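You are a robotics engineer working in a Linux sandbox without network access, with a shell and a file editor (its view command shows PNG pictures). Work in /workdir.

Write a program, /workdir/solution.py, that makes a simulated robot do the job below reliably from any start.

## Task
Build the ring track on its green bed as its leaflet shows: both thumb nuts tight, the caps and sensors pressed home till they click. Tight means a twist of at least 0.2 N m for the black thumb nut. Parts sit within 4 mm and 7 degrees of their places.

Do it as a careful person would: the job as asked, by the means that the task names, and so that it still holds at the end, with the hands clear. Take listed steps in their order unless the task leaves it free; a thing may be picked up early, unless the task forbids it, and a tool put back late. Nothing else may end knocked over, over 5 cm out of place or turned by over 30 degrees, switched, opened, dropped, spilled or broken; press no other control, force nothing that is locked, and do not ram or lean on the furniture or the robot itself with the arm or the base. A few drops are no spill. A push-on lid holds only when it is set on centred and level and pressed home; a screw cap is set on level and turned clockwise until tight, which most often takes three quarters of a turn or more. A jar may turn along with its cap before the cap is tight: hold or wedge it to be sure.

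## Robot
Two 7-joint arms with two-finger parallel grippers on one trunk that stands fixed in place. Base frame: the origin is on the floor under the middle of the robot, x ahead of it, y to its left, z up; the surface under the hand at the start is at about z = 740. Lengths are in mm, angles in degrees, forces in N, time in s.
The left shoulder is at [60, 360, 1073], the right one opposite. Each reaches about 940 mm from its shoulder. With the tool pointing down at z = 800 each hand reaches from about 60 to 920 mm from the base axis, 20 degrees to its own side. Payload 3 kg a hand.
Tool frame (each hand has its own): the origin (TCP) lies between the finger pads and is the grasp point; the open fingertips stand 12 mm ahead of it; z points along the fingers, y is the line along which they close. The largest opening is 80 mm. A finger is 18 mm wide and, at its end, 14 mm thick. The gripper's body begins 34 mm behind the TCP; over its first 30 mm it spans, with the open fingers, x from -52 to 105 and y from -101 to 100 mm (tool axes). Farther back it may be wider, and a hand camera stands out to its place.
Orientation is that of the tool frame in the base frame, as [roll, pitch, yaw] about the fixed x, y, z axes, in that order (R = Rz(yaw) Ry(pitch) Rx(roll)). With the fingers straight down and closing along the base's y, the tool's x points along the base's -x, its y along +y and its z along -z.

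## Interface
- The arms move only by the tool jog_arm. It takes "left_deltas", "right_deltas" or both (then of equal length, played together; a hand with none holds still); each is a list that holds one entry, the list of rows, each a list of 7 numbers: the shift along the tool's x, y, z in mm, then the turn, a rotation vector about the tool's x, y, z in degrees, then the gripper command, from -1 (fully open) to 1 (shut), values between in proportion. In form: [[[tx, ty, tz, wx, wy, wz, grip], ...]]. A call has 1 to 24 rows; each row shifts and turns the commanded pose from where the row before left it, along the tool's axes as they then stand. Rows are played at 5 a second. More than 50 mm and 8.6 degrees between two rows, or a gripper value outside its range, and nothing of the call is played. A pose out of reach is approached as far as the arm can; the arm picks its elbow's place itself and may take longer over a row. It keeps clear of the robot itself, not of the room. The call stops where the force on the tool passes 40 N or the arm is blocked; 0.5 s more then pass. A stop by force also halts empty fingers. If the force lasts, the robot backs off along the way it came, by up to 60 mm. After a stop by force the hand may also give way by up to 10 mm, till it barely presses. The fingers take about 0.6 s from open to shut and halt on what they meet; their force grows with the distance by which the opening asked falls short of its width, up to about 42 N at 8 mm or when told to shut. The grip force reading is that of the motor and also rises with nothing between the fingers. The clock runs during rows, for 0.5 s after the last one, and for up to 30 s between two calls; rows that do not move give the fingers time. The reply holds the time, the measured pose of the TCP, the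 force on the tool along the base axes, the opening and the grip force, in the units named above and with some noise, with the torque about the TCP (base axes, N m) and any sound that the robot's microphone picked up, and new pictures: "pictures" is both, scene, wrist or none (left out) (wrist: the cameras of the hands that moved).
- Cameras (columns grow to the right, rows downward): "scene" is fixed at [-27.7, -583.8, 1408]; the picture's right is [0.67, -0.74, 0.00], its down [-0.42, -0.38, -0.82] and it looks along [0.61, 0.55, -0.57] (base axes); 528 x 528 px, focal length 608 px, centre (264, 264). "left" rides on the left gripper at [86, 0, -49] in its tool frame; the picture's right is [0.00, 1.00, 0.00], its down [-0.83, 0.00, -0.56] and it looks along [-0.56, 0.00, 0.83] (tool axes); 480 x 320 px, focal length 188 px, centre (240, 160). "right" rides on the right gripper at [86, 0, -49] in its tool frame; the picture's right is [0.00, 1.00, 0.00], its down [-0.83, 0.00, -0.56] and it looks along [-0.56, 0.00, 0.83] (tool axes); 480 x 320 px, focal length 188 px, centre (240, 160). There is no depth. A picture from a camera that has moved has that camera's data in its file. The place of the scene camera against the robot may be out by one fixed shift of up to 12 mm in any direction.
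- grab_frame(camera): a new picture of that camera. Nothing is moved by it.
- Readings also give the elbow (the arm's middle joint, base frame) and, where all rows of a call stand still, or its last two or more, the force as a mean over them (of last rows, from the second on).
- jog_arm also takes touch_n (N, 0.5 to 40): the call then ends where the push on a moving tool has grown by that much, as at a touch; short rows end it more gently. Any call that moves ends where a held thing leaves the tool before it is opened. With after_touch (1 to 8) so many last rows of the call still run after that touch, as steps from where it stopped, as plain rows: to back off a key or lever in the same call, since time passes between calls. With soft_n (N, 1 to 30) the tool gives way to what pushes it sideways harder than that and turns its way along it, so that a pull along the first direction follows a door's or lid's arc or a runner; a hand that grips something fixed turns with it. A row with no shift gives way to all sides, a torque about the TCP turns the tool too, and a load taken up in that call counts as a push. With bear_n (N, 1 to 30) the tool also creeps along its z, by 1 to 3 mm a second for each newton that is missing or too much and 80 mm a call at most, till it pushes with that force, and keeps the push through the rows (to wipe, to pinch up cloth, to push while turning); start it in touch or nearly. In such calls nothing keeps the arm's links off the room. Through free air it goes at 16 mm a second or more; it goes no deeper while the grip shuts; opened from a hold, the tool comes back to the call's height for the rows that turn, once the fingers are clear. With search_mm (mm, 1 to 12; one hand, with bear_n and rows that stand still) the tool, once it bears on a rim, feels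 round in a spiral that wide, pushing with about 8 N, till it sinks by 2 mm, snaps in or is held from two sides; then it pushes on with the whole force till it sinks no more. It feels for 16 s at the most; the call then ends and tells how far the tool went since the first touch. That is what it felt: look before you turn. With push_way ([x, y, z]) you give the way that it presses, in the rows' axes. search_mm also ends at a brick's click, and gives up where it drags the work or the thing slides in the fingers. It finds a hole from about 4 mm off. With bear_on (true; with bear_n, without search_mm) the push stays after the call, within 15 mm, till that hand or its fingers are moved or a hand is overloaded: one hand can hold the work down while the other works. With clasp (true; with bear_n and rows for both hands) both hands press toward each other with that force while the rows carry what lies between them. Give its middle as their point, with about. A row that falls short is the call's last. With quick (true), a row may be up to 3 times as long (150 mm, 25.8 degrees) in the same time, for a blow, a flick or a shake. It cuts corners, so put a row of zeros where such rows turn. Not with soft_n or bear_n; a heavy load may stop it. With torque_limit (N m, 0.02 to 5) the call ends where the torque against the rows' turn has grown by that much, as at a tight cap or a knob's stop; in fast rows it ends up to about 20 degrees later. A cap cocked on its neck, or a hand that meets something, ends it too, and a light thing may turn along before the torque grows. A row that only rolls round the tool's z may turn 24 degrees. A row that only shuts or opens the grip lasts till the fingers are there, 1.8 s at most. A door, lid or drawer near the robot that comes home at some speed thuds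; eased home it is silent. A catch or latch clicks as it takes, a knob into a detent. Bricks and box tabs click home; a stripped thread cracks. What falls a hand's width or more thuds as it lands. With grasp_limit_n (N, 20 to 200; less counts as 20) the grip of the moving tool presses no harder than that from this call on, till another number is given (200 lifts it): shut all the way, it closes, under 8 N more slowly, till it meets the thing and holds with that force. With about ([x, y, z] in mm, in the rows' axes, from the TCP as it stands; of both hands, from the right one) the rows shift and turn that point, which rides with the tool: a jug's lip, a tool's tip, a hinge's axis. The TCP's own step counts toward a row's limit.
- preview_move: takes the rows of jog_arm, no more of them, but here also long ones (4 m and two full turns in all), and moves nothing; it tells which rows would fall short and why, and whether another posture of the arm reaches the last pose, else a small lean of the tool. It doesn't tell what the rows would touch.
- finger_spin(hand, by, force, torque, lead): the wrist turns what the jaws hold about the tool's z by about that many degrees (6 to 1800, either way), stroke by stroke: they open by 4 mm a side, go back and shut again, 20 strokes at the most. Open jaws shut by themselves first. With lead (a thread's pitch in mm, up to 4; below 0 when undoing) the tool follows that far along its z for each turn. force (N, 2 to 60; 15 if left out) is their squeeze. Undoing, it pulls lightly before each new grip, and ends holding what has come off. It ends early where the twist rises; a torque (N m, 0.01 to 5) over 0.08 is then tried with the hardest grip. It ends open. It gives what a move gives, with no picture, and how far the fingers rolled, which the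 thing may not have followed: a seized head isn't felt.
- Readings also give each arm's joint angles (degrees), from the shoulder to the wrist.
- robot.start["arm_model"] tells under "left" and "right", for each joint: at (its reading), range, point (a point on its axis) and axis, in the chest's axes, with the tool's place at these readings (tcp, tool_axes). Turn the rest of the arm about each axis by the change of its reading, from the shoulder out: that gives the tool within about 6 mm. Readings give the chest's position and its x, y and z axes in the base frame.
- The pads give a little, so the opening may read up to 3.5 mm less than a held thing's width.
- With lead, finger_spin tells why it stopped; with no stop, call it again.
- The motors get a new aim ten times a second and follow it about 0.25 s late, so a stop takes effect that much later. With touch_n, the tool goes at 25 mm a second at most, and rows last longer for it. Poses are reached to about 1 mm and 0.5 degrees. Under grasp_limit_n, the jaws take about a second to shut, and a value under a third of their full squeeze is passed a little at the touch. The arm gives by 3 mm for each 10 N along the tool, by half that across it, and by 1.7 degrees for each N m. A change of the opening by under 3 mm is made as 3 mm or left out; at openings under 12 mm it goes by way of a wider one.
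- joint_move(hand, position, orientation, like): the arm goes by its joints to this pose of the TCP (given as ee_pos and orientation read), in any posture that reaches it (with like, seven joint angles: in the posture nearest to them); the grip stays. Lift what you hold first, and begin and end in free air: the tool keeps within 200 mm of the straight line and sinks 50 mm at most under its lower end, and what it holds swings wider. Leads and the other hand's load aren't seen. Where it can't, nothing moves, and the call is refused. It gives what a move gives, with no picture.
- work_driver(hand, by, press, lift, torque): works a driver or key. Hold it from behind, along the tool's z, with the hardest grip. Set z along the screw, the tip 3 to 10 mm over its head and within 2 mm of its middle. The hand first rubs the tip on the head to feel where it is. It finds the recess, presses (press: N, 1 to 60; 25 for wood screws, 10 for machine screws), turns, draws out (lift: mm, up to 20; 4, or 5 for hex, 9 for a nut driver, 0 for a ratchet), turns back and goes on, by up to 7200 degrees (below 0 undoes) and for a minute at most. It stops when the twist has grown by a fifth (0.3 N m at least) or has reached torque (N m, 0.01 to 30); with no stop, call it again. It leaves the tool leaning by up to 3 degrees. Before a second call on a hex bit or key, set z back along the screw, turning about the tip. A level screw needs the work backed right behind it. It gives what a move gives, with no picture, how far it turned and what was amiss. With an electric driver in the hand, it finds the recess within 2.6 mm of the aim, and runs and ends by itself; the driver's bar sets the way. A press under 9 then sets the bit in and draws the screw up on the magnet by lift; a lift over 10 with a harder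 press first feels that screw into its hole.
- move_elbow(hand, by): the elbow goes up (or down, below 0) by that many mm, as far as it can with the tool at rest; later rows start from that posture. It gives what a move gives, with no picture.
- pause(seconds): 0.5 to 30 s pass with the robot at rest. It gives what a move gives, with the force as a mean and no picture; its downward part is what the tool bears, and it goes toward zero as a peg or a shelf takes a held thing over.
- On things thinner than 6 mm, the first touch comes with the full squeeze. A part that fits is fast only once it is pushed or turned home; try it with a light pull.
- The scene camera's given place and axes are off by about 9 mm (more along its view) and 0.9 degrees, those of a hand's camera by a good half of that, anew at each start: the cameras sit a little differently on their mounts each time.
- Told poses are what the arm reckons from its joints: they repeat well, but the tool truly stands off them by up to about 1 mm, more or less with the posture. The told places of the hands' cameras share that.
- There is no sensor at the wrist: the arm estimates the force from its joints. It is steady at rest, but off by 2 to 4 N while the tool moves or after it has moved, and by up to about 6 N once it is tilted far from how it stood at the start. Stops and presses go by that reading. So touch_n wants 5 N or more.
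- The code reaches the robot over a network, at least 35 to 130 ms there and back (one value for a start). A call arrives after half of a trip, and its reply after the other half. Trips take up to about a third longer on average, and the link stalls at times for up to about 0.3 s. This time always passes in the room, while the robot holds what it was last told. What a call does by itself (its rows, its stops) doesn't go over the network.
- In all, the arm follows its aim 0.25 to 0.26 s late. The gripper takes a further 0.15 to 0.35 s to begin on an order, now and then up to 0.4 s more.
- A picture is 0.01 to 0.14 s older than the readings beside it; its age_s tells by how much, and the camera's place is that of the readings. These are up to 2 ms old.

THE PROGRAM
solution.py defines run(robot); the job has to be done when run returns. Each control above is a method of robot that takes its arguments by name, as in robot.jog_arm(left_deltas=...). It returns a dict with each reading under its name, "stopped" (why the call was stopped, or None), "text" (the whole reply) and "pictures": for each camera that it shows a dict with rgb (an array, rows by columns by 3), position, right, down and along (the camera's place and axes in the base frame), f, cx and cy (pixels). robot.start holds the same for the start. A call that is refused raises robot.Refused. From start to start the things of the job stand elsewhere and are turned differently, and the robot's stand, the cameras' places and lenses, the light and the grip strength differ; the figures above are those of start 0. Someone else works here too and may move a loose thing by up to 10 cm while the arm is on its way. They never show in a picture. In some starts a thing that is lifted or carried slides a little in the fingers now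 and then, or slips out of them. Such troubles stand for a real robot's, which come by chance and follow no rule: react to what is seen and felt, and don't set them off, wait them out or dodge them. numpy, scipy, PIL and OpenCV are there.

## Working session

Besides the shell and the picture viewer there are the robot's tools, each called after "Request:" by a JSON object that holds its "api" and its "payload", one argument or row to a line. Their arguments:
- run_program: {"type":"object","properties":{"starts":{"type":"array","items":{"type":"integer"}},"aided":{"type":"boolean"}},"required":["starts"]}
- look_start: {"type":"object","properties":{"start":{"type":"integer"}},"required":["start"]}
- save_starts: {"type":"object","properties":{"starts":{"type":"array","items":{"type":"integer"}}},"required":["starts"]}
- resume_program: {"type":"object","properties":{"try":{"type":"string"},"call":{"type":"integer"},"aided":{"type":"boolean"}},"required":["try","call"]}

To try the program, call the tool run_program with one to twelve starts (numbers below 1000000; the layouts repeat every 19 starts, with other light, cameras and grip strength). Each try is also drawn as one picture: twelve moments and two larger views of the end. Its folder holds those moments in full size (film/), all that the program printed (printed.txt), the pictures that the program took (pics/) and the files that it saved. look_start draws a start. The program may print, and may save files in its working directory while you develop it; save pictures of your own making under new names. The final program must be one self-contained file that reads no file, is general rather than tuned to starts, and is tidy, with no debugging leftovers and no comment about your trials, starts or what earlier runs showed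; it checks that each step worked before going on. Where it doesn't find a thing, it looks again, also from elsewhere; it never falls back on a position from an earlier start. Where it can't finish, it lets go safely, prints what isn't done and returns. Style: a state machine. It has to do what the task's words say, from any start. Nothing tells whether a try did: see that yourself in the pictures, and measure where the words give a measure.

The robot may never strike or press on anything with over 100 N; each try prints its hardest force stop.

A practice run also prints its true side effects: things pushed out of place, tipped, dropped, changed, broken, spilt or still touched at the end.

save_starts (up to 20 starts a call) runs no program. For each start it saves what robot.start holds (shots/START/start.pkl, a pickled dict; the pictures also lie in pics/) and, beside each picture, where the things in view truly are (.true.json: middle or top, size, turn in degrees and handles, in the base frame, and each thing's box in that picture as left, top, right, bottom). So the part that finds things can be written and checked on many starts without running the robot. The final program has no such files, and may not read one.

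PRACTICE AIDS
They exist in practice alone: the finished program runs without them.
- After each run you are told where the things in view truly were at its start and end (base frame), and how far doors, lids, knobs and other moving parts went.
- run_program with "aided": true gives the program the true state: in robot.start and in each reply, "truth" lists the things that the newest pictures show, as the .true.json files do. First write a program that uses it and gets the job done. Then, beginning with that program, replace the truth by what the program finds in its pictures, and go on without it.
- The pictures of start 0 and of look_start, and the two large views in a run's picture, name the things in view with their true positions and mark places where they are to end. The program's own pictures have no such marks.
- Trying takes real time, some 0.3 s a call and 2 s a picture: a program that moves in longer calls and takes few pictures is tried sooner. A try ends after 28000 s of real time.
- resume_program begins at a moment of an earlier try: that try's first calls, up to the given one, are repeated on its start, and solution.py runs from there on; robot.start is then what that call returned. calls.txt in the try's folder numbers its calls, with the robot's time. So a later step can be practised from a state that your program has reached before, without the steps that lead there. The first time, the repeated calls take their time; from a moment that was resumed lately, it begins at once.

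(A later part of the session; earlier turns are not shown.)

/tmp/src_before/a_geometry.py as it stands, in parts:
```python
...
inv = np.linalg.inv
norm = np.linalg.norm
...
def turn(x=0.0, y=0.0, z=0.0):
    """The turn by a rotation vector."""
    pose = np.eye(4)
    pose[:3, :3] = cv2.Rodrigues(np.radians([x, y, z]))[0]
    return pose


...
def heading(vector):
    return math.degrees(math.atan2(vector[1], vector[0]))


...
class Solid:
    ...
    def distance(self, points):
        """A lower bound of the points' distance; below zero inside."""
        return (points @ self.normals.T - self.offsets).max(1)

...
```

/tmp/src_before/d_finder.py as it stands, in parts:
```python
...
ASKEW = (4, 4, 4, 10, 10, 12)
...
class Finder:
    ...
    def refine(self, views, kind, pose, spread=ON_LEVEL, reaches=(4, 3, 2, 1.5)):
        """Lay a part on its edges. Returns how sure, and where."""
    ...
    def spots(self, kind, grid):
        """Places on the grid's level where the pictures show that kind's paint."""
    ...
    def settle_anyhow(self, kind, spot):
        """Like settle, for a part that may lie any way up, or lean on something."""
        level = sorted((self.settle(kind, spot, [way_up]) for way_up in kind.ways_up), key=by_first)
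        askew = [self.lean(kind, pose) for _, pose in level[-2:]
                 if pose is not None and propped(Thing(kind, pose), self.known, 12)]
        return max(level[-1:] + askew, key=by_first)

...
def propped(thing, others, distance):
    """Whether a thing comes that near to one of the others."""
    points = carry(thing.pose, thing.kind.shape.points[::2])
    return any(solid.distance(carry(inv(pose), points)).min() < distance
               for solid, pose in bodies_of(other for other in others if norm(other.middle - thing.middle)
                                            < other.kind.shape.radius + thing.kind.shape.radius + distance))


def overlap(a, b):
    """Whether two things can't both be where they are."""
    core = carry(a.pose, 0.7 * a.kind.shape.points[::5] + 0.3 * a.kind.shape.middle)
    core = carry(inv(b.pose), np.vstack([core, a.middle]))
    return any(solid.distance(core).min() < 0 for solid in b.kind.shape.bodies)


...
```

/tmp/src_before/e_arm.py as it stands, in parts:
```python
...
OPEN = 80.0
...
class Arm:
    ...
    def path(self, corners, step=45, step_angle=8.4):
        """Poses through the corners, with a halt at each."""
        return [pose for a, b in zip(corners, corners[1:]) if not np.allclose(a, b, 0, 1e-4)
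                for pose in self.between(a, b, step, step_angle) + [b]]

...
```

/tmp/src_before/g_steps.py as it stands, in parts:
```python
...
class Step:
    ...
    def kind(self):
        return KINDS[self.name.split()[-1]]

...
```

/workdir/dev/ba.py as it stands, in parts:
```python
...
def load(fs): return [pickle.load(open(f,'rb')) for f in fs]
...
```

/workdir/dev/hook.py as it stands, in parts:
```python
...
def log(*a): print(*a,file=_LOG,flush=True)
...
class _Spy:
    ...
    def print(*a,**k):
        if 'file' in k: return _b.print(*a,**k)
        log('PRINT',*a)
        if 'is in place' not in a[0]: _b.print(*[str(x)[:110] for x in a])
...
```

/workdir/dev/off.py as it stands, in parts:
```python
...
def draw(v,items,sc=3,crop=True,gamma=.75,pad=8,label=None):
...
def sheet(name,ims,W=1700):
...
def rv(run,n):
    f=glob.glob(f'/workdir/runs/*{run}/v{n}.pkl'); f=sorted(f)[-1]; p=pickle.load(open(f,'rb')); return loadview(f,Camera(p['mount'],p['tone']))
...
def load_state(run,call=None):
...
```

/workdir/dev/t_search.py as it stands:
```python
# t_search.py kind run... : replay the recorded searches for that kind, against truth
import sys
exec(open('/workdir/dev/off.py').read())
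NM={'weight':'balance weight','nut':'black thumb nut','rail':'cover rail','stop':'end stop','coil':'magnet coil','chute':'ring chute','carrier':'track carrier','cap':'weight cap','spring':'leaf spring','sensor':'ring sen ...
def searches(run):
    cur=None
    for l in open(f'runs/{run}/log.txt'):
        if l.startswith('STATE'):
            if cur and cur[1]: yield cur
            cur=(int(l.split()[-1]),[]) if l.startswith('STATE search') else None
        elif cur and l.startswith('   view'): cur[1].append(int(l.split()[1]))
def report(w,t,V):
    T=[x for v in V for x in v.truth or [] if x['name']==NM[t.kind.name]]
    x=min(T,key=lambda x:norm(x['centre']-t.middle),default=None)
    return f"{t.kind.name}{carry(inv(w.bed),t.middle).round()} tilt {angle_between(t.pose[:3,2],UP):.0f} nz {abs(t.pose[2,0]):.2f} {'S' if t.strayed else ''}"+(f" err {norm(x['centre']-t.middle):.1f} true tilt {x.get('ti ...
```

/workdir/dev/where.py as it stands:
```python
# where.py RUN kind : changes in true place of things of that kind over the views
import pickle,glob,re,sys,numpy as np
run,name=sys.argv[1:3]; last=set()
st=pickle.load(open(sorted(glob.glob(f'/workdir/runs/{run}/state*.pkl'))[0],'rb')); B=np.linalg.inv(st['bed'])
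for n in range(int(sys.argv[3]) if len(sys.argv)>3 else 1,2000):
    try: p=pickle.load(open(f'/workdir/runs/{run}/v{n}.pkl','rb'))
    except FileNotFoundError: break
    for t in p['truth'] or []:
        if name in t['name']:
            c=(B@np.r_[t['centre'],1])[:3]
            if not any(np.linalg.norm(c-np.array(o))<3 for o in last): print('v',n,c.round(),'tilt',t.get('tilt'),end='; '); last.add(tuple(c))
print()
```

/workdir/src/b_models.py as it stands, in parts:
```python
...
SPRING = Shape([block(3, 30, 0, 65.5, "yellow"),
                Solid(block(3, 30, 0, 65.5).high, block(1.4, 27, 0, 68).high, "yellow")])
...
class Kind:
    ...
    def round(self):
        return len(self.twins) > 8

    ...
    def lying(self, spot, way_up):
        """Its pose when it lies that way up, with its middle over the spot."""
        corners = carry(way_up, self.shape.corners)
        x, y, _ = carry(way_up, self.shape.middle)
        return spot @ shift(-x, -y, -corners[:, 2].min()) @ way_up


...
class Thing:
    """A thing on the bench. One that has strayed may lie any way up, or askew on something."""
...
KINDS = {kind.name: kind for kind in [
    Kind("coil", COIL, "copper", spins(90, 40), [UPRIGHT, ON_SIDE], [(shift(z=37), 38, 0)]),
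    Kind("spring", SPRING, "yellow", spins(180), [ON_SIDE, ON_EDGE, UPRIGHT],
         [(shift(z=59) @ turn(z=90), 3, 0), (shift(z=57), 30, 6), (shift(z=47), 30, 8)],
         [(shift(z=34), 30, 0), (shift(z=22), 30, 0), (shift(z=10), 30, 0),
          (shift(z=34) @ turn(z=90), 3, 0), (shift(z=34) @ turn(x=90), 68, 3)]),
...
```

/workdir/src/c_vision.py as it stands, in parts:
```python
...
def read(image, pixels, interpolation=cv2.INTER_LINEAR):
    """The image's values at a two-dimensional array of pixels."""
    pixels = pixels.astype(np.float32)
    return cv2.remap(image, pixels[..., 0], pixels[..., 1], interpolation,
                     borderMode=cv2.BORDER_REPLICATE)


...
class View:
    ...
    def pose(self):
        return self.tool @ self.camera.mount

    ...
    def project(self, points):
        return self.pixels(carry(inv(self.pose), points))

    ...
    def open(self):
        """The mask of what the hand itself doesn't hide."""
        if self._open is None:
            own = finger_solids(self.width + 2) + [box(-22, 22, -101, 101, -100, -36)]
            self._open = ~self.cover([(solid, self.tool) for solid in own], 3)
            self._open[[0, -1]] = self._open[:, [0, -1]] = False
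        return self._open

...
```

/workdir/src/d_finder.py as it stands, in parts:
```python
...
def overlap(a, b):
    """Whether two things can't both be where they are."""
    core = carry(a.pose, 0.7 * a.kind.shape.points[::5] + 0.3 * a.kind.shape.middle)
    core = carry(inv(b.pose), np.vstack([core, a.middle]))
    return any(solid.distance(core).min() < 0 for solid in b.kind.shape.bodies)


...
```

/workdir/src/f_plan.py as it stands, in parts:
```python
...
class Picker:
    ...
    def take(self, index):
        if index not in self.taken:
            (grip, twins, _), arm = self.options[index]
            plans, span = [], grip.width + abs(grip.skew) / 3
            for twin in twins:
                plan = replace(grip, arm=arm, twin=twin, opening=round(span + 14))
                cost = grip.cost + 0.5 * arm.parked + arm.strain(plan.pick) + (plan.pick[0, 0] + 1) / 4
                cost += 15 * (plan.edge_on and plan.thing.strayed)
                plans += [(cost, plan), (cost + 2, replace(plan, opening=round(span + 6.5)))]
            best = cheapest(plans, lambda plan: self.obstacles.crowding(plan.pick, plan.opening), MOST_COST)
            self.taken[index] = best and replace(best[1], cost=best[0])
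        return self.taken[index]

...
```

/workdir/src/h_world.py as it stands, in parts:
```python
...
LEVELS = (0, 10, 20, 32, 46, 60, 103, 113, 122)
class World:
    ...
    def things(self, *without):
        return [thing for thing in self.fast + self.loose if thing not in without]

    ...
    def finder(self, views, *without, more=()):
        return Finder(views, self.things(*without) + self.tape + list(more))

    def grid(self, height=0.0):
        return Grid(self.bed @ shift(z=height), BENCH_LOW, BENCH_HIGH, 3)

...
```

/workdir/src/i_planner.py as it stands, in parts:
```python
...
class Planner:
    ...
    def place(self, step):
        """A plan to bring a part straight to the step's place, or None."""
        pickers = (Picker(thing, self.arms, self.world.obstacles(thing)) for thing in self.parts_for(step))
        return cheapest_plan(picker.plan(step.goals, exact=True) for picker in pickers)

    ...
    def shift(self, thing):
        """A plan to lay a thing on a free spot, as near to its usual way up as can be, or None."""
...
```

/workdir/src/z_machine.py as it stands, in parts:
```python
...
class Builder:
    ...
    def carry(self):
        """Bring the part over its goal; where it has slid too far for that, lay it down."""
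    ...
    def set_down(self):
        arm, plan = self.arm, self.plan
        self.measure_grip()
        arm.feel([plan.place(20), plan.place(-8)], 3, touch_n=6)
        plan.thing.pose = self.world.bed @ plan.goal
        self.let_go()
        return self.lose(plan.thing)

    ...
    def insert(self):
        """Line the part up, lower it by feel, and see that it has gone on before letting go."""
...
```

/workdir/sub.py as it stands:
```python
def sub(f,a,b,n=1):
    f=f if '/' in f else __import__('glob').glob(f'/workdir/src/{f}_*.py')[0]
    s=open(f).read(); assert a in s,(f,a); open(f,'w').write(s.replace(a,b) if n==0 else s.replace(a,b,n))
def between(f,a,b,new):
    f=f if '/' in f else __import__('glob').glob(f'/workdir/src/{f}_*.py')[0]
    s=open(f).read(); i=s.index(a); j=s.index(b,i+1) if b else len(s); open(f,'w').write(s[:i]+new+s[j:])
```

```bash
cd /workdir && python dev/brief.py 033; for s in 145 147 148 151 152 153; do echo $s; python dev/where.py 033_start$s spring 23; done
```

```text
033_start145 INJECT drop left spring [181 -21 100] | found sensor[278 -92 8] tilt90 missing ['spring'] | search->search left spring call 94 | found sensor[278 -92 8] tilt90 missing ['spring'] | choose->search right spring call 143 | found spring[162 -20 23] tilt90 | spring [162 -20 23] ASIDE to [120.6 -163 ] right cost 21.5 | approach: -1.05 is not a number from -1 to 1 @approach right spring call 166 | recover: -1.05 is not a number from -1 to 1 @recover right spring call 167 | recover: -1.05 is not a number from -1 to 1 @recover right spring call 168 | recover: -1.05 is not a number from -1 to 1 @recover right spring call 169 | recover: -1.05 is not a number from -1 to 1 @recover right spring call 170 | recover: -1.05 is not a number from -1 to 1 @recover right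 spring call 171 | recover: -1.05 is not a number from -1 to 1 @recover right spring call 172 | recover: -1.05 is not a number from -1 to 1 @recover right spring call 173 | recover: -1.05 is not a number from -1 to 1 @recover right spring call 174 | recover: -1.05 is not a number from -1 to 1 @recover right spring call 175 | recover: -1.05 is not a number from -1 to 1 @recover right spring call 176 | recover: -1.05 is not a number from -1 to 1 @recover right spring call 177 | recover: -1.05 is not a number from -1 to 1 @recover right spring call 178 | recover: -1.05 is not a number from -1 to 1 @recover right spring call 179 | recover: -1.05 is not a number from -1 to 1 @recover right spring call 180 | Giving up: too many tries to get past a stop @recover right spring call 181 | Not done: right spring, left weight, right weight, left cap, right cap, carrier, chute, rail,  @finish right spring call 181 | spins 

033_start147 cap [-19 75 6] ASIDE to [70 -180] left cost 20.0 | found cap[69 -179 6] tilt0 | sensor [-135 95 8] ASIDE to [-155.7 18.2] left cost 15.7 | found sensor[-171 13 8] tilt90 | sensor [88 140 8] ASIDE to [176.5 -180 ] right cost 22.4 | found sensor[163 -178 8] tilt90 | INJECT drop left spring [182 -22 99] | found spring[178 -23 43] tilt4 | INJECT drop right spring [120 -12 125] | found spring[126 -13 21] tilt60 | spring [126 -13 21] ASIDE to [290 -126] right cost 20.5 | found spring[291 -154 1] tilt90 | spring [291 -154 1] ASIDE to [290 -126] right cost 16.6 | found spring[291 -159 1] tilt90 | spins 

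033_start148 approach->search left spring call 79 | found stop[42 -142 7] tilt0 | INJECT drop left spring [181 -22 100] | found spring[182 -23 42] tilt6 | INJECT drop right spring [175 -70 100] | found spring[176 -72 41] tilt5 | spins 

033_start151 INJECT drop left spring [137 -17 150] | found cap[372 -68 6] tilt0 missing ['spring'] | search->search left spring call 95 | found cap[372 -68 6] tilt0 missing ['spring'] | choose->search right spring call 143 | found cap[372 -68 6] tilt0 missing ['spring'] | choose->search right spring call 165 | found cap[372 -68 6] tilt0 missing ['spring'] | choose->search right spring call 187 | found cap[372 -68 6] tilt0 missing ['spring'] | choose->search right spring call 209 | found spring[161 -11 47] tilt90 | spring [161 -11 47] ASIDE to [100 -204] right cost 14.0 | spring [177 -18 40] ASIDE to [100 -204] right cost 13.8 | grasp->search right spring call 249 | found cap[372 -68 6] tilt0 missing ['spring'] | search->search right spring call 255 | found cap[372 -68 6] tilt0 missing ['spring'] | choose->search right spring call 277 | Giving up: too many tries to find the missing parts @search right spring call 277 | Not done: right spring, left weight, right weight, left cap, right cap, carrier, chute, rail,  @finish right spring call 277 | spins 

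033_start152 sensor [-49 63 8] ASIDE to [-51.7 -125.7] right cost 16.6 | found sensor[-63 -138 8] tilt90 | INJECT drop left spring [181 -23 100] | found spring[176 -22 39] tilt4 | SLIP @lift right spring call 151 | found spring[175 -21 40] tilt4 | INJECT drop right spring [173 -22 100] | found sensor[-63 -138 8] tilt90 missing ['spring'] | search->search right spring call 183 | found sensor[-63 -138 8] tilt90 missing ['spring'] | choose->search right spring call 205 | found sensor[-63 -138 8] tilt90 missing ['spring'] | choose->search right spring call 227 | found spring[222 -9 21] tilt83 | spring [222 -9 21] ASIDE to [120.6 -163 ] right cost 18.3 | approach: -1.05 is not a number from -1 to 1 @approach right spring call 251 | recover: -1.05 is not a number from -1 to 1 @recover right spring call 252 | recover: -1.05 is not a number from -1 to 1 @recover right spring call 253 | recover: -1.05 is not a number from -1 to 1 @recover right spring call 254 | recover: -1.05 is not a number from -1 to 1 @recover right spring call 255 | recover: -1.05 is not a number from -1 to 1 @recover right spring call 256 | recover: -1.05 is not a number from -1 to 1 @recover right spring call 257 | recover: -1.05 is not a number from -1 to 1 @recover right spring call 258 | recover: -1.05 is not a number from -1 to 1 @recover right spring call 259 | recover: -1.05 is not a number from -1 to 1 @recover right spring call 260 | recover: -1.05 is not a number from -1 to 1 @recover right spring call 261 | recover: -1.05 is not a number from -1 to 1 @recover right spring call 262 | recover: -1.05 is not a number from -1 to 1 @recover right spring call 263 | Giving up: too many tries to get past a stop @recover right spring call 264 | Not done: right spring, left weight, right weight, left cap, right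 cap, carrier, chute, rail,  @finish right spring call 264 | spins 

033_start153 carrier [-139 21 27] ASIDE to [-190 -170] left cost 5.4 | found carrier[-191 -170 27] tilt0 | sensor [-105 -44 8] ASIDE to [-11.7 -115.7] left cost 14.7 | found sensor[-21 -133 8] tilt90 | INJECT drop left spring [137 -18 150] | found spring[144 -31 19] tilt115 | spring [144 -31 19] ASIDE to [283 -140.6] left cost 17.8 | SLIP @lift left spring call 152 | found spring[143 -23 17] tilt116 | spring [143 -23 17] ASIDE to [310 -126] left cost 17.6 | found spring[310 -160 1] tilt90 | approach->search left spring call 189 | found spring[310 -160 1] tilt90 missing ['spring'] | search->search left spring call 195 | found spring[181 -71 40] tilt5 | insert left spring call 238 | INJECT drop right spring [311 -182 49] | found spring[310 -159 1] tilt90 | spins 

145
v 23 [176. -70.  39.] tilt 3; v 23 [180. -22.  39.] tilt 3; v 33 [180. -23.  74.] tilt 3; v 34 [162. -20.  23.] tilt 90; v 49 [176. -70.  74.] tilt 2; v 50 [-44.   0.  99.] tilt 12; v 51 [-47.   0.  87.] tilt 12; v 52 [-53.   0.  56.] tilt 12; 
147
v 23 [176. -70.  39.] tilt 3; v 23 [180. -22.  39.] tilt 3; v 54 [180. -22.  74.] tilt 3; v 55 [176. -22.  39.] tilt 6; v 60 [177. -70.  73.] tilt 2; v 61 [-45.  -0.  97.] tilt 12; v 62 [-47.  -1.  86.] tilt 12; v 63 [-53.  -0.  56.] tilt 12; v 70 [176. -22.  74.] tilt 5; v 71 [127. -12.  19.] tilt 56; v 76 [127. -12.  53.] tilt 56; v 77 [ 291. -156.   31.] tilt 88; v 78 [ 291. -156.    1.] tilt 90; v 83 [ 291. -156.   35.] tilt 90; v 85 [ 289. -159.    1.] tilt 90; v 90 [ 290. -159.   36.] tilt 90; v 91 [ 62.  -0. 100.] tilt 170; v 92 [60. -0. 87.] tilt 170; v 93 [52. -0. 56.] tilt 169; 
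148
v 23 [176. -71.  40.] tilt 3; v 23 [181. -23.  40.] tilt 3; v 38 [181. -23.  75.] tilt 2; v 45 [-43.  -0. 100.] tilt 12; v 46 [-45.  -0.  86.] tilt 12; v 47 [-52.  -0.  57.] tilt 12; v 54 [176. -72.  75.] tilt 2; v 61 [63. -0. 99.] tilt 12; v 62 [61. -0. 87.] tilt 12; v 63 [54. -0. 57.] tilt 12; 
151
v 23 [176. -71.  39.] tilt 3; v 23 [180. -23.  39.] tilt 3; v 33 [180. -23.  74.] tilt 3; v 34 [174. -20.  23.] tilt 90; v 49 [176. -71.  74.] tilt 3; v 50 [-44.   1. 100.] tilt 12; v 51 [-47.   1.  87.] tilt 12; v 52 [-53.   1.  56.] tilt 12; 
152
v 23 [176. -70.  39.] tilt 3; v 23 [180. -22.  39.] tilt 3; v 40 [180. -22.  74.] tilt 3; v 41 [176. -22.  39.] tilt 5; v 46 [177. -70.  75.] tilt 2; v 47 [-44.   1.  99.] tilt 12; v 48 [-47.   1.  87.] tilt 12; v 49 [-53.   0.  56.] tilt 12; v 61 [176. -22.  74.] tilt 5; v 62 [222.  -9.  21.] tilt 94; 
153
v 23 [176. -70.  39.] tilt 3; v 23 [180. -22.  39.] tilt 3; v 47 [180. -22.  74.] tilt 2; v 48 [180. -71.  39.] tilt 6; v 48 [144. -30.  18.] tilt 64; v 53 [143. -23.  17.] tilt 62; v 58 [143. -23.  52.] tilt 62; v 59 [ 310. -160.   31.] tilt 88; v 60 [ 311. -159.    1.] tilt 90; v 79 [181. -70.  74.] tilt 6; v 80 [-44.   1.  99.] tilt 11; v 81 [-47.   1.  86.] tilt 12; v 82 [-47.   3.  78.] tilt 14; v 83 [-40.   3. 105.] tilt 13; v 84 [-44.  -0.  96.] tilt 12; v 86 [-53.  -0.  56.] tilt 12; v 93 [ 310. -159.   35.] tilt 90; v 100 [ 61.  -0. 100.] tilt 168; v 101 [59. -0. 87.] tilt 169; v 102 [53. -0. 56.] tilt 168; 
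```

```bash
cd /workdir && grep -B14 "left the tool" runs/033_start152/log.txt | head -16 | cut -c1-170; grep -B8 "left the tool" runs/033_start153/log.txt | head -10 | cut -c1-170; grep -n -B6 -A3 "passed 40\|force on the tool pas\|40 N" runs/033_start147/log.txt | cut -c1-220; cat > /tmp/a.py <<'E'
exec(open('/workdir/dev/t_search.py').read())
k=KINDS['spring']; ims=[]
for run,i in (('033_start145',0),('033_start151',0),('033_start152',3)):
    call,ns=list(searches(run))[i]
    w,arms,steps,pl=load_state(run,call); V=[rv(run,n) for n in ns]
    f=w.finder(V); G=[]; t=time.time()
    for h in LEVELS:
        for spot in f.spots(k,w.grid(h)):
            if h==0 or propped(Thing(k,k.lying(spot,k.ways_up[0])),f.known,5): G.append(f.settle_anyhow(k,spot))
    G=sorted(G,key=by_first)[::-1]; print(run,call,ns,len(G))
    for s,p in G[:3]:
        if p is not None: print(f'    any {s:.2f}',report(w,Thing(k,p),V),'overlap',[o.kind.name for o in w.things() if overlap(Thing(k,p),o)])
    for v in V: ims.append(draw(v,[(SPRING,G[0][1])],3,pad=25))
sheet('a',ims)
E
python /tmp/a.py
```

```text
STATE approach right spring call 144
   #145 jog r t242 [ 571.4 -183.5  880.4] F [ 0.  -0.9 -0.6] w 16.6
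   #146 jog r t243 [ 571.4 -183.5  880.4] F [-0.1 -0.9 -0.7] w 16.6
   #147 jog r t244 [ 571.4 -183.5  880.4] F [-0.1 -0.8 -0.6] w 16.6
   view 54
follow spring 0.72 [ 0.7  0.  -0.   0.  -0.7  0.1]
   #148 jog r t246 [ 571.5 -183.9  835.5] F [-0.5 -0.5 -1.6] w 16.6
   #149 jog r t246 [ 571.4 -183.9  835.7] F [-0.5 -0.5 -1.7] w 16.6
   view 55
follow spring 0.71 [ 0.  -0.  -0.  -0.  -0.1 -0.1]
STATE grasp right spring call 149
   #150 jog r t249 [ 572.1 -183.3  805.8] F [ 1.7  1.  -2.2] w 16.6 touch_n=10
   #151 jog r t250 [ 572.1 -183.5  806. ] F [ 1.8  0.  -1.5] w 3.1
STATE lift right spring call 151
   #152 jog r t252 [ 571.4 -183.1  840.9] F [ 0.8  0.6 -1.2] w 0.0 stopped in row 4 (right hand): the held thing left the tool
PRINT lift: the right arm was stopped: stopped in row 4 (right hand): the held thing left the tool; the commanded pose is now the measured one
   #149 jog l t286 [522.6 -33.9 791.8] F [1.7 1.2 1.4] w 43.9
   #150 jog l t286 [522.5 -33.9 791.9] F [1.7 1.  1.3] w 43.9
   view 52
follow spring 0.90 [ 1.5  0.  -0.1 -0.1 -1.   1.9]
STATE grasp left spring call 150
   #151 jog l t290 [522.5 -34.2 760.6] F [0.3 0.7 2. ] w 43.9 touch_n=10
   #152 jog l t292 [522.4 -34.2 760.4] F [1.5 0.6 2.9] w 28.9
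STATE lift left spring call 152
   #153 jog l t293 [522.  -33.8 795.5] F [-0.2  0.3  1. ] w 0.0 stopped in row 4 (left hand): the held thing left the tool
PRINT lift: the left arm was stopped: stopped in row 4 (left hand): the held thing left the tool; the commanded pose is now the measured one
411-inhand 0.72 [ 0.1 -0.2  0.4  0.  -0.6 -0. ] true [-9. -0.  0.] tilt 56 err [-2.  0. -1.]
412-   #228 jog r t407 [ 595.8 -301.1  775.1] F [ 0.5  0.3 -1.3] w 29.2
413-STATE set_down right spring call 228
414-   #229 jog r t408 [ 595.9 -301.1  775.1] F [ 0.6  0.2 -1.2] w 29.2
415-   view 77
416-inhand 0.61 [-0.2  0.   0.4  0.  -0.5 -0.1] true [-8. -0.  0.] tilt 88 err [-2.  0. -1.]
417:   #230 jog r t411 [ 595.3 -300.9  754.7] F [ 1.2 -1.3 -1.7] w 29.2 touch_n=6 stops so far: 1, the hardest at 40 N stopped in row 11 (right hand): the force on the tool passed its limit at 40 N (the readings are from
418:   #231 jog r t412 [ 595.3 -301.   754.7] F [ 1.1 -1.5 -1.6] w 38.2 stops so far: 1, the hardest at 40 N
419:   #232 jog r t414 [ 595.3 -301.1  794.6] F [ 1.8 -0.3 -1.1] w 38.2 stops so far: 1, the hardest at 40 N
420-STATE search right spring call 232
421:   #233 jog r t419 [ 564.2 -239.6  920.3] F [ 2.7 -0.9 -0.1] w 80.0 stops so far: 1, the hardest at 40 N
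422:   #234 jog r t420 [ 564.4 -239.8  920.7] F [ 1.6 -1.2  0.9] w 80.0 stops so far: 1, the hardest at 40 N
423:   #235 jog r t421 [ 564.4 -239.7  920.7] F [ 1.7 -1.2  0.8] w 80.0 stops so far: 1, the hardest at 40 N
424-   view 78
425:   #236 jog r t422 [ 564.3 -360.4  921.2] F [ 0.9  0.5 -1.5] w 80.0 stops so far: 1, the hardest at 40 N
426:   #237 jog r t423 [ 564.  -359.7  921. ] F [ 0.   0.4 -2.6] w 80.0 stops so far: 1, the hardest at 40 N
427-   view 79
428:   #238 jog r t424 [ 653.6 -299.7  920.3] F [2.1 1.2 0.2] w 80.0 stops so far: 1, the hardest at 40 N
429:   #239 jog r t425 [ 653.5 -300.   920.5] F [1.6 1.5 0.2] w 80.0 stops so far: 1, the hardest at 40 N
430-   view 80
431-follow spring -0.26 [ 0.5 -3.   0.  -0.1 -0.6  0. ]
432-follow spring -0.10 [ 6.  -4.3 -0.   0.1 -0.   0.2]
433-follow spring 0.04 [ 5.6 -4.2  0.  -0.   2.5 -0.1]
434-found spring[ 291. -154.    1.] tilt90 missing [] clutter 1s
435-STATE choose right spring call 239
436-plan spring [ 291. -154.    1.] ASIDE to [ 290. -126.] right cost 16.6 leans 0 0 [-12.   0.  10.]  2s
437-STATE approach right spring call 241
438:   #242 jog r t433 [ 565.9 -302.1  828.9] F [ 2.   0.9 -1.5] w 44.0 stops so far: 1, the hardest at 40 N
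439:   #243 jog r t434 [ 565.9 -302.   828.8] F [ 1.9  0.9 -1.5] w 44.0 stops so far: 1, the hardest at 40 N
440:   #244 jog r t435 [ 565.9 -302.   828.9] F [ 2.   0.9 -1.6] w 44.0 stops so far: 1, the hardest at 40 N
441-   view 81
442-follow spring 0.85 [ 0.1  0.4 -1.1  0.  -0.  -0. ]
443:   #245 jog r t436 [ 564.5 -301.1  784.2] F [ 3.   1.2 -1.4] w 44.0 stops so far: 1, the hardest at 40 N
444:   #246 jog r t437 [ 564.5 -301.1  784.4] F [ 3.   1.1 -1.5] w 44.0 stops so far: 1, the hardest at 40 N
445-   view 82
446-follow spring 0.83 [ 0.2  0.2 -0.1  0.1 -0.  -0. ]
447-STATE grasp right spring call 246
448:   #247 jog r t442 [ 565.2 -301.3  752.2] F [1.4 0.2 0.3] w 44.0 touch_n=6 stops so far: 1, the hardest at 40 N stopped in row 21 (right hand): TOUCH
449:   #248 jog r t444 [ 565.2 -301.3  752.2] F [1.4 0.2 0.4] w 29.0 stops so far: 1, the hardest at 40 N
450-STATE lift right spring call 248
451:   #249 jog r t446 [ 564.8 -301.6  787.3] F [-0.6 -1.2 -1.2] w 29.0 stops so far: 1, the hardest at 40 N
452-STATE carry right spring call 249
453:   #250 jog r t446 [ 564.8 -301.7  787.1] F [-0.6 -1.1 -1.2] w 29.0 stops so far: 1, the hardest at 40 N
454-   view 83
455-inhand 0.66 [-0.4 -0.1 -1.1  0.1  0.2 -0.2] true [23. -1. 11.] tilt 90 err [ 0.  0. -0.]
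456:   #251 jog r t452 [ 609.  -300.7  783.2] F [ 1.4  0.1 -0.9] w 29.0 stops so far: 1, the hardest at 40 N
457-STATE set_down right spring call 251
458:   #252 jog r t453 [ 608.9 -300.8  783.1] F [ 1.4  0.1 -0.9] w 29.0 stops so far: 1, the hardest at 40 N
459-   view 84
460-inhand 0.85 [-0.6 -0.   0.6  0.1  1.   0. ] true [23.  1. 11.] tilt 90 err [ 0. -1.  0.]
461:   #253 jog r t457 [ 608.1 -300.   752.8] F [ 1.6  0.3 -0.1] w 29.0 touch_n=6 stops so far: 1, the hardest at 40 N stopped in row 15 (right hand): TOUCH
462:   #254 jog r t458 [ 608.1 -300.   752.8] F [ 1.   0.3 -0.5] w 38.0 stops so far: 1, the hardest at 40 N
463:   #255 jog r t459 [ 607.8 -299.9  792.1] F [ 2.3  0.  -1.8] w 38.0 stops so far: 1, the hardest at 40 N
464-STATE search right spring call 255
465:   #256 jog r t461 [ 563.1 -239.8  920.2] F [ 1.8  0.5 -1.4] w 79.8 stops so far: 1, the hardest at 40 N
466:   #257 jog r t462 [ 563.1 -239.8  920.2] F [ 1.7  0.6 -1.3] w 79.8 stops so far: 1, the hardest at 40 N
467-   view 85
468:   #258 jog r t464 [ 563.6 -360.   920.8] F [-0.8 -0.2 -0.8] w 79.8 stops so far: 1, the hardest at 40 N
469:   #259 jog r t465 [ 563.6 -359.8  920.6] F [ 0.3 -0.4 -0.8] w 79.8 stops so far: 1, the hardest at 40 N
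470-   view 86
471:   #260 jog r t466 [ 654.  -300.   920.6] F [ 2.3  0.8 -0.1] w 79.8 stops so far: 1, the hardest at 40 N
472:   #261 jog r t467 [ 654.  -300.2  920.6] F [ 2.4  0.8 -0.2] w 79.8 stops so far: 1, the hardest at 40 N
473-   view 87
474-follow spring -0.26 [ 0.4 -3.4  0.   0.  -0.3 -0. ]
475-follow spring -0.09 [ 5.9 -4.  -0.   0.   0.6  0.1]
476-follow spring 0.08 [ 6.2 -4.2  0.  -0.   2.5 -0.2]
477-found spring[ 291. -159.    1.] tilt90 missing [] clutter 1s
478-STATE choose right spring call 261
479:   #262 jog r t471 [ 299.9 -430.  1028.1] F [ 2.8 -0.5 -0.3] w 79.8 stops so far: 1, the hardest at 40 N
480-plan spring [ 291. -159.    1.] final left cost 30.4 leans 45 33 [-15.2  -0.   57. ]  0s
481-STATE approach right spring call 264
482:   #265 jog l t477 [ 529.4 -219.8  853.2] F [0.2 1.9 0.1] w 44.0 stops so far: 1, the hardest at 40 N
483:   #266 jog l t478 [ 559.2 -300.7  831.7] F [-0.8  2.6 -0.2] w 44.0 stops so far: 1, the hardest at 40 N
484:   #267 jog l t479 [ 560.1 -300.3  832. ] F [-0.5  2.6  0. ] w 44.0 stops so far: 1, the hardest at 40 N
485:   #268 jog l t480 [ 560.1 -300.2  832. ] F [-0.5  2.5  0. ] w 44.0 stops so far: 1, the hardest at 40 N
486-   view 88
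487-follow spring 0.85 [-0.  -1.6  0.3 -0.2 -0.   0. ]
488:   #269 jog l t482 [ 560.  -299.6  787.7] F [0.6 2.1 0.5] w 44.0 stops so far: 1, the hardest at 40 N
489:   #270 jog l t482 [ 559.9 -299.6  787.8] F [0.7 2.1 0.5] w 44.0 stops so far: 1, the hardest at 40 N
490-   view 89
491-follow spring 0.85 [ 0.1  0.3 -0.3  0.2  0.  -0. ]
492-STATE grasp right spring call 270
493:   #271 jog l t488 [ 561.1 -299.4  755. ] F [0.  1.7 1.3] w 44.0 touch_n=6 stops so far: 1, the hardest at 40 N stopped in row 21 (left hand): TOUCH
494:   #272 jog l t490 [ 561.  -299.4  755. ] F [0.2 1.9 1. ] w 28.8 stops so far: 1, the hardest at 40 N
495-STATE lift right spring call 272
496:   #273 jog l t491 [ 560.7 -299.8  790. ] F [-0.9  1.4 -0.1] w 28.8 stops so far: 1, the hardest at 40 N
497-STATE carry right spring call 273
498:   #274 jog l t492 [ 560.8 -299.8  790. ] F [-1.2  1.5  0. ] w 28.8 stops so far: 1, the hardest at 40 N
499-   view 90
500-inhand 0.78 [ 0.8 -0.   0.1  0.1  2.2 -0.1] true [ 8.  0. 26.] tilt 90 err [-1. -0.  1.]
501:   #275 jog l t498 [743.9 -62.8 867.3] F [-2.   2.1 -0.1] w 28.8 stops so far: 1, the hardest at 40 N
502-STATE insert right spring call 275
503:   #276 jog l t498 [743.8 -62.9 867.3] F [-2.   2.  -0.3] w 28.8 stops so far: 1, the hardest at 40 N
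504-   view 91
505-inhand 0.73 [ 0.1  0.  -0.2 -0.   0.3 -0. ] true [ 8.  0. 27.] tilt 170 err [-0. -0. -0.]
506:   #277 jog l t500 [744.  -60.5 854.4] F [-2.6  3.3  0.4] w 28.8 stops so far: 1, the hardest at 40 N
507:   #278 jog l t500 [743.9 -60.6 854.4] F [-2.4  3.2  0.3] w 28.8 stops so far: 1, the hardest at 40 N
508-   view 92
509-inhand 0.70 [-1.4 -0.  -1.2 -0.  -1.4  0.1] true [ 8. -0. 27.] tilt 170 err [-2.  0. -1.]
510-base bed 0.42 [-0.1 -0.2 -0.  -0.  -0.  -0.1]
511-seat [744.2 -53.3 822. ] shift [0. 0. 0.]
512:   #279 jog l t506 [743.9 -53.9 824. ] F [-1.7  0.9  1.6] w 28.8 touch_n=6 stops so far: 1, the hardest at 40 N stopped in row 20 (left hand): TOUCH
513:   #280 jog l t506 [743.9 -53.9 824. ] F [-1.1  0.7  1.3] w 28.8 stops so far: 1, the hardest at 40 N
514-   view 93
515-inhand 0.07 [-0.  0.  0.  0.  0.  0.] true [ 8.  0. 27.] tilt 169 err [-3. -0. -1.]
516:   #281 jog l t508 [743.9 -53.9 824. ] F [-1.5  1.2  0.9] w 37.8 stops so far: 1, the hardest at 40 N
517:   #282 jog l t510 [743.9 -62.5 863.5] F [-1.   2.   0.1] w 37.8 stops so far: 1, the hardest at 40 N
518-STATE check right spring call 282
519:   #283 jog l t510 [743.9 -62.4 863.2] F [-1.2  2.1  0.2] w 37.8 stops so far: 1, the hardest at 40 N
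520-   view 94
521:   #284 jog l t511 [743.9 -62.8 888. ] F [-1.6  2.  -0.6] w 59.8 stops so far: 1, the hardest at 40 N
522:   #285 jog l t512 [744.  -62.7 888.1] F [-1.7  2.2 -0.8] w 59.8 stops so far: 1, the hardest at 40 N
523-   view 95
524-refine spring 0.71 [ 0.4 -0.7  0.2 -0.1  0.1  0. ]
525-PRINT The right spring is in place.
033_start145 88 [34, 35, 36] 7
    any 0.88 spring[162. -20.  22.] tilt 90 nz 1.00  err 1.3 true tilt 90 overlap ['rack']
    any 0.88 spring[162. -20.  22.] tilt 90 nz 1.00  err 1.4 true tilt 90 overlap ['rack']
    any 0.79 spring[164. -20.  23.] tilt 90 nz 1.00  err 1.9 true tilt 90 overlap ['rack']
033_start151 89 [34, 35, 36] 7
    any 0.91 spring[174. -20.  22.] tilt 90 nz 1.00  err 1.3 true tilt 90 overlap ['rack']
    any 0.90 spring[174. -20.  22.] tilt 90 nz 1.00  err 1.4 true tilt 90 overlap ['rack']
    any 0.86 spring[174. -20.  23.] tilt 90 nz 1.00  err 0.5 true tilt 90 overlap ['rack']
033_start152 177 [62, 63, 64] 6
    any 0.83 spring[221. -10.  22.] tilt 90 nz 1.00  err 1.5 true tilt 94 overlap ['rack']
    any 0.83 spring[221. -10.  22.] tilt 90 nz 1.00  err 1.5 true tilt 94 overlap ['rack']
    any 0.81 spring[221. -10.  21.] tilt 88 nz 1.00  err 1.5 true tilt 94 overlap ['rack']
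```

View /workdir/v/a.png

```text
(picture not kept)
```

```bash
cd /workdir && cat > /tmp/e.py <<'E'
import sys,re; sys.path.insert(0,'/workdir')
from sub import *
sub('d',"    return any(solid.distance(core).min() < 0 for solid in b.kind.shape.bodies)","""    return (any(solid.distance(core).min() < -3 * a.kind.plate for solid in b.kind.shape.bodies)
            or a.kind is b.kind and norm(a.middle - b.middle) < 15)""")
sub('f',"opening=round(span + 14))","opening=min(round(span + 14), OPEN))")
sub('f',"replace(plan, opening=round(span + 6.5)))]","replace(plan, opening=min(round(span + 6.5), OPEN)))]")
sub('z',"plan.place(-8)], 3, touch_n=6)","plan.place(-8)], 2, touch_n=6)")
E
python /tmp/e.py; cat > dev/t_ends.py <<'E'
exec(open('/workdir/dev/t_search.py').read())
k=KINDS['spring']; FL=shift(z=68)@turn(x=180)
def cases(runs):
  for run in runs:
    rec=pickle.load(open(f'runs/{run}/rec.pkl','rb')); R={int(n):T for n,kk,T in rec if kk=='spring'}
    st='';ns=[];c=0
    for l in open(f'runs/{run}/log.txt'):
        if l.startswith('STATE'):
            if st=='approach' and len(ns)==2 and ns[1] in R and abs(R[ns[1]][2,2])<.8:
                c+=1
                if c<5 or c%5==0: yield run,[rv(run,n) for n in ns],R[ns[1]]
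            st=l.split()[1]; ns=[]
        elif l.startswith('   view'): ns.append(int(l.split()[1]))
E
cat > /tmp/a.py <<'E'
exec(open('/workdir/dev/t_ends.py').read())
ims=[]
for run,V,T in cases(['030_start146','032_start146','030_start147','033_start147','033_start153']):
    w,*_=load_state(run); w.loose=[t for t in w.loose if t.kind is not k]; f=w.finder(V)
    x=min([x for x in V[1].truth if x['name']=='leaf spring'],key=lambda x:norm(x['centre']-carry(T,k.shape.middle)))
    r=[[round(float(f.refine(vs,k,P,ASKEW,(3,2,1.5))[0]),2) for P in (T,T@FL)] for vs in (V,V[1:])]
    print(run,V[1].name,r,'head',round(heading(T[:3,2])),{a:x[a] for a in x if a in('yaw','tilt','up','axes')})
    v=V[1]; ys,zs=np.meshgrid(np.arange(-19,19,.25),np.arange(72,-4,-.25)); up=1.5*np.sign(T[2,0])
    im=read(v.rgb[...,::-1].astype(np.float32),v.project(carry(T,np.stack([0*ys+up,ys,zs],-1))),cv2.INTER_CUBIC).clip(0,255).astype(np.uint8); ims.append(im)
print(x.keys())
sheet('a',ims)
E
python /tmp/a.py
```

```text
030_start146 v59 [[0.82, 0.81], [0.81, 0.82]] head -142 {'yaw': 131.0, 'tilt': 90}
032_start146 v9 [[0.8, 0.83], [0.81, 0.72]] head 60 {'yaw': 112.0, 'tilt': 90}
030_start147 v75 [[0.87, 0.84], [0.86, 0.85]] head 37 {'yaw': 38.0, 'tilt': 90}
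030_start147 v80 [[0.85, 0.84], [0.85, 0.84]] head 37 {'yaw': 38.0, 'tilt': 90}
030_start147 v85 [[0.85, 0.83], [0.85, 0.83]] head 37 {'yaw': 38.0, 'tilt': 90}
030_start147 v90 [[0.84, 0.85], [0.83, 0.83]] head 37 {'yaw': 38.0, 'tilt': 90}
030_start147 v95 [[0.85, 0.83], [0.84, 0.83]] head 37 {'yaw': 38.0, 'tilt': 90}
030_start147 v117 [[0.84, 0.85], [0.85, 0.86]] head -142 {'yaw': 38.0, 'tilt': 90}
030_start147 v139 [[0.87, 0.82], [0.8, 0.81]] head 48 {'yaw': -51.0, 'tilt': 90}
030_start147 v164 [[0.85, 0.82], [0.82, 0.8]] head 48 {'yaw': -51.0, 'tilt': 90}
030_start147 v193 [[0.8, 0.79], [0.81, 0.72]] head 48 {'yaw': -51.0, 'tilt': 90}
030_start147 v218 [[0.85, 0.82], [0.84, 0.83]] head 44 {'yaw': 123.0, 'tilt': 90}
033_start147 v75 [[0.83, 0.89], [0.8, 0.8]] head 90 {'yaw': -90.0, 'tilt': 56}
033_start147 v82 [[0.84, 0.85], [0.82, 0.84]] head 0 {'yaw': 0.0, 'tilt': 90}
033_start147 v89 [[0.86, 0.88], [0.83, 0.92]] head 180 {'yaw': -32.0, 'tilt': 90}
033_start153 v52 [[0.9, 0.9], [0.92, 0.88]] head 68 {'yaw': -81.0, 'tilt': 64}
033_start153 v57 [[0.92, 0.85], [0.92, 0.81]] head 81 {'yaw': -88.0, 'tilt': 62}
033_start153 v92 [[0.92, 0.85], [0.9, 0.84]] head 179 {'yaw': 179.0, 'tilt': 90}
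033_start153 v98 [[0.89, 0.84], [0.9, 0.84]] head -180 {'yaw': 74.0, 'tilt': 90}
dict_keys(['name', 'centre', 'size', 'yaw', 'tilt', 'foot_top_z'])
```

View /workdir/v/a.png

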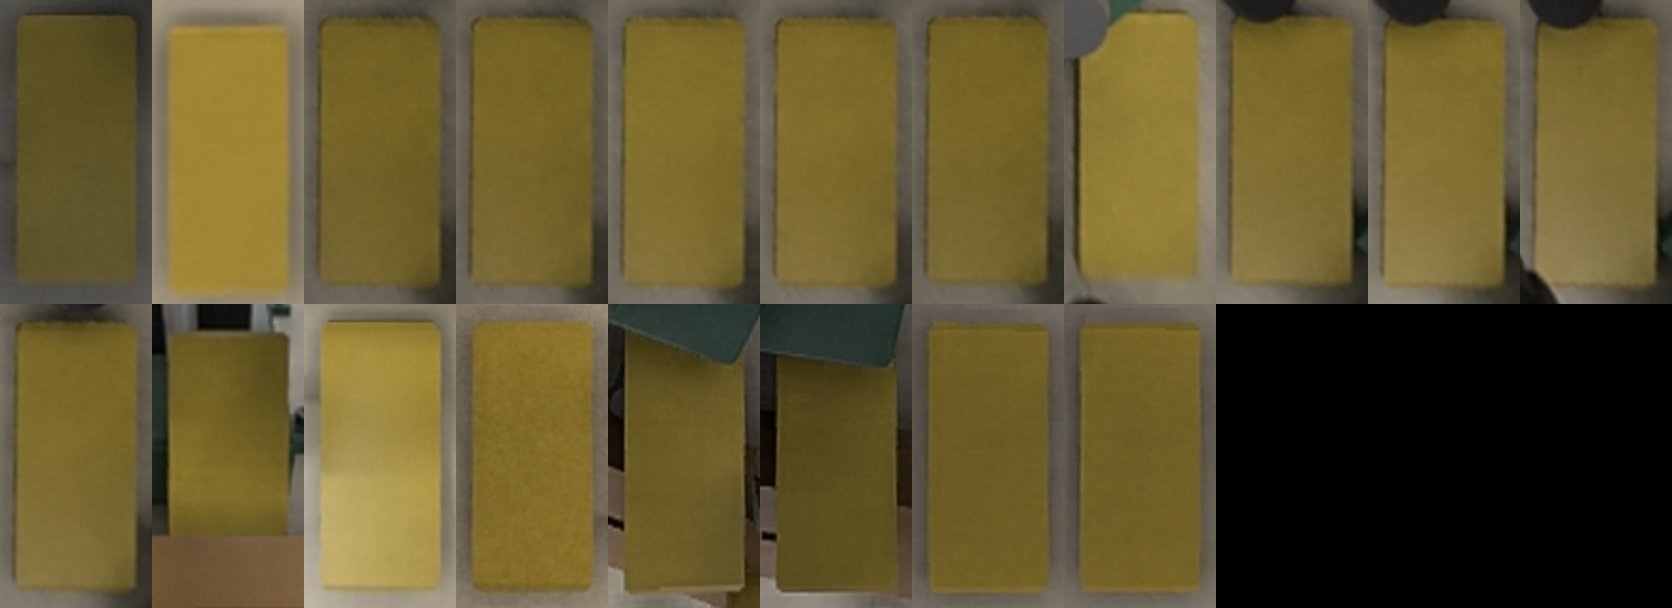

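```bash
cd /workdir && cat > /tmp/a.py <<'E'
exec(open('/workdir/dev/t_ends.py').read())
ims=[]
for run,ns in (('032_start146',(10,11,14,15)),('033_start153',(93,99,100,103,104)),('033_start147',(83,90,91,94)),('030_start146',(60,))):
    rec=pickle.load(open(f'runs/{run}/rec.pkl','rb')); R={int(n):T for n,kk,T in rec if kk=='spring'}
    for n in ns:
        T=R.get(n,R.get(n-1)); v=rv(run,n)
        x=min([x for x in v.truth if x['name']=='leaf spring'],key=lambda x:norm(x['centre']-carry(T,k.shape.middle)))
        ys,zs=np.meshgrid(np.arange(-21,21,.17),np.arange(74,-6,-.17)); up=1.5*np.sign(carry(inv(T),v.pose[:3,3])[0])
        im=read(v.rgb[...,::-1].astype(np.float32),v.project(carry(T,np.stack([0*ys+up,ys,zs],-1))),cv2.INTER_CUBIC).clip(0,255).astype(np.uint8)
        cv2.putText(im,f"{run[-3:]} v{n} tilt {x.get('tilt')}",(30,240),0,.5,(0,0,255),1); cv2.putText(im,f"eye {carry(inv(T),v.pose[:3,3]).round()}",(10,260),0,.5,(0,0,255),1); ims.append(im)
print(x)
sheet('a',ims,1750)
E
python /tmp/a.py
```

```text
{'name': 'leaf spring', 'centre': [724.0, -17.0, 776.0], 'size': [3.0, 30.0, 68.0], 'yaw': -176.0, 'tilt': 90, 'foot_top_z': [774.0, 778.0]}
```

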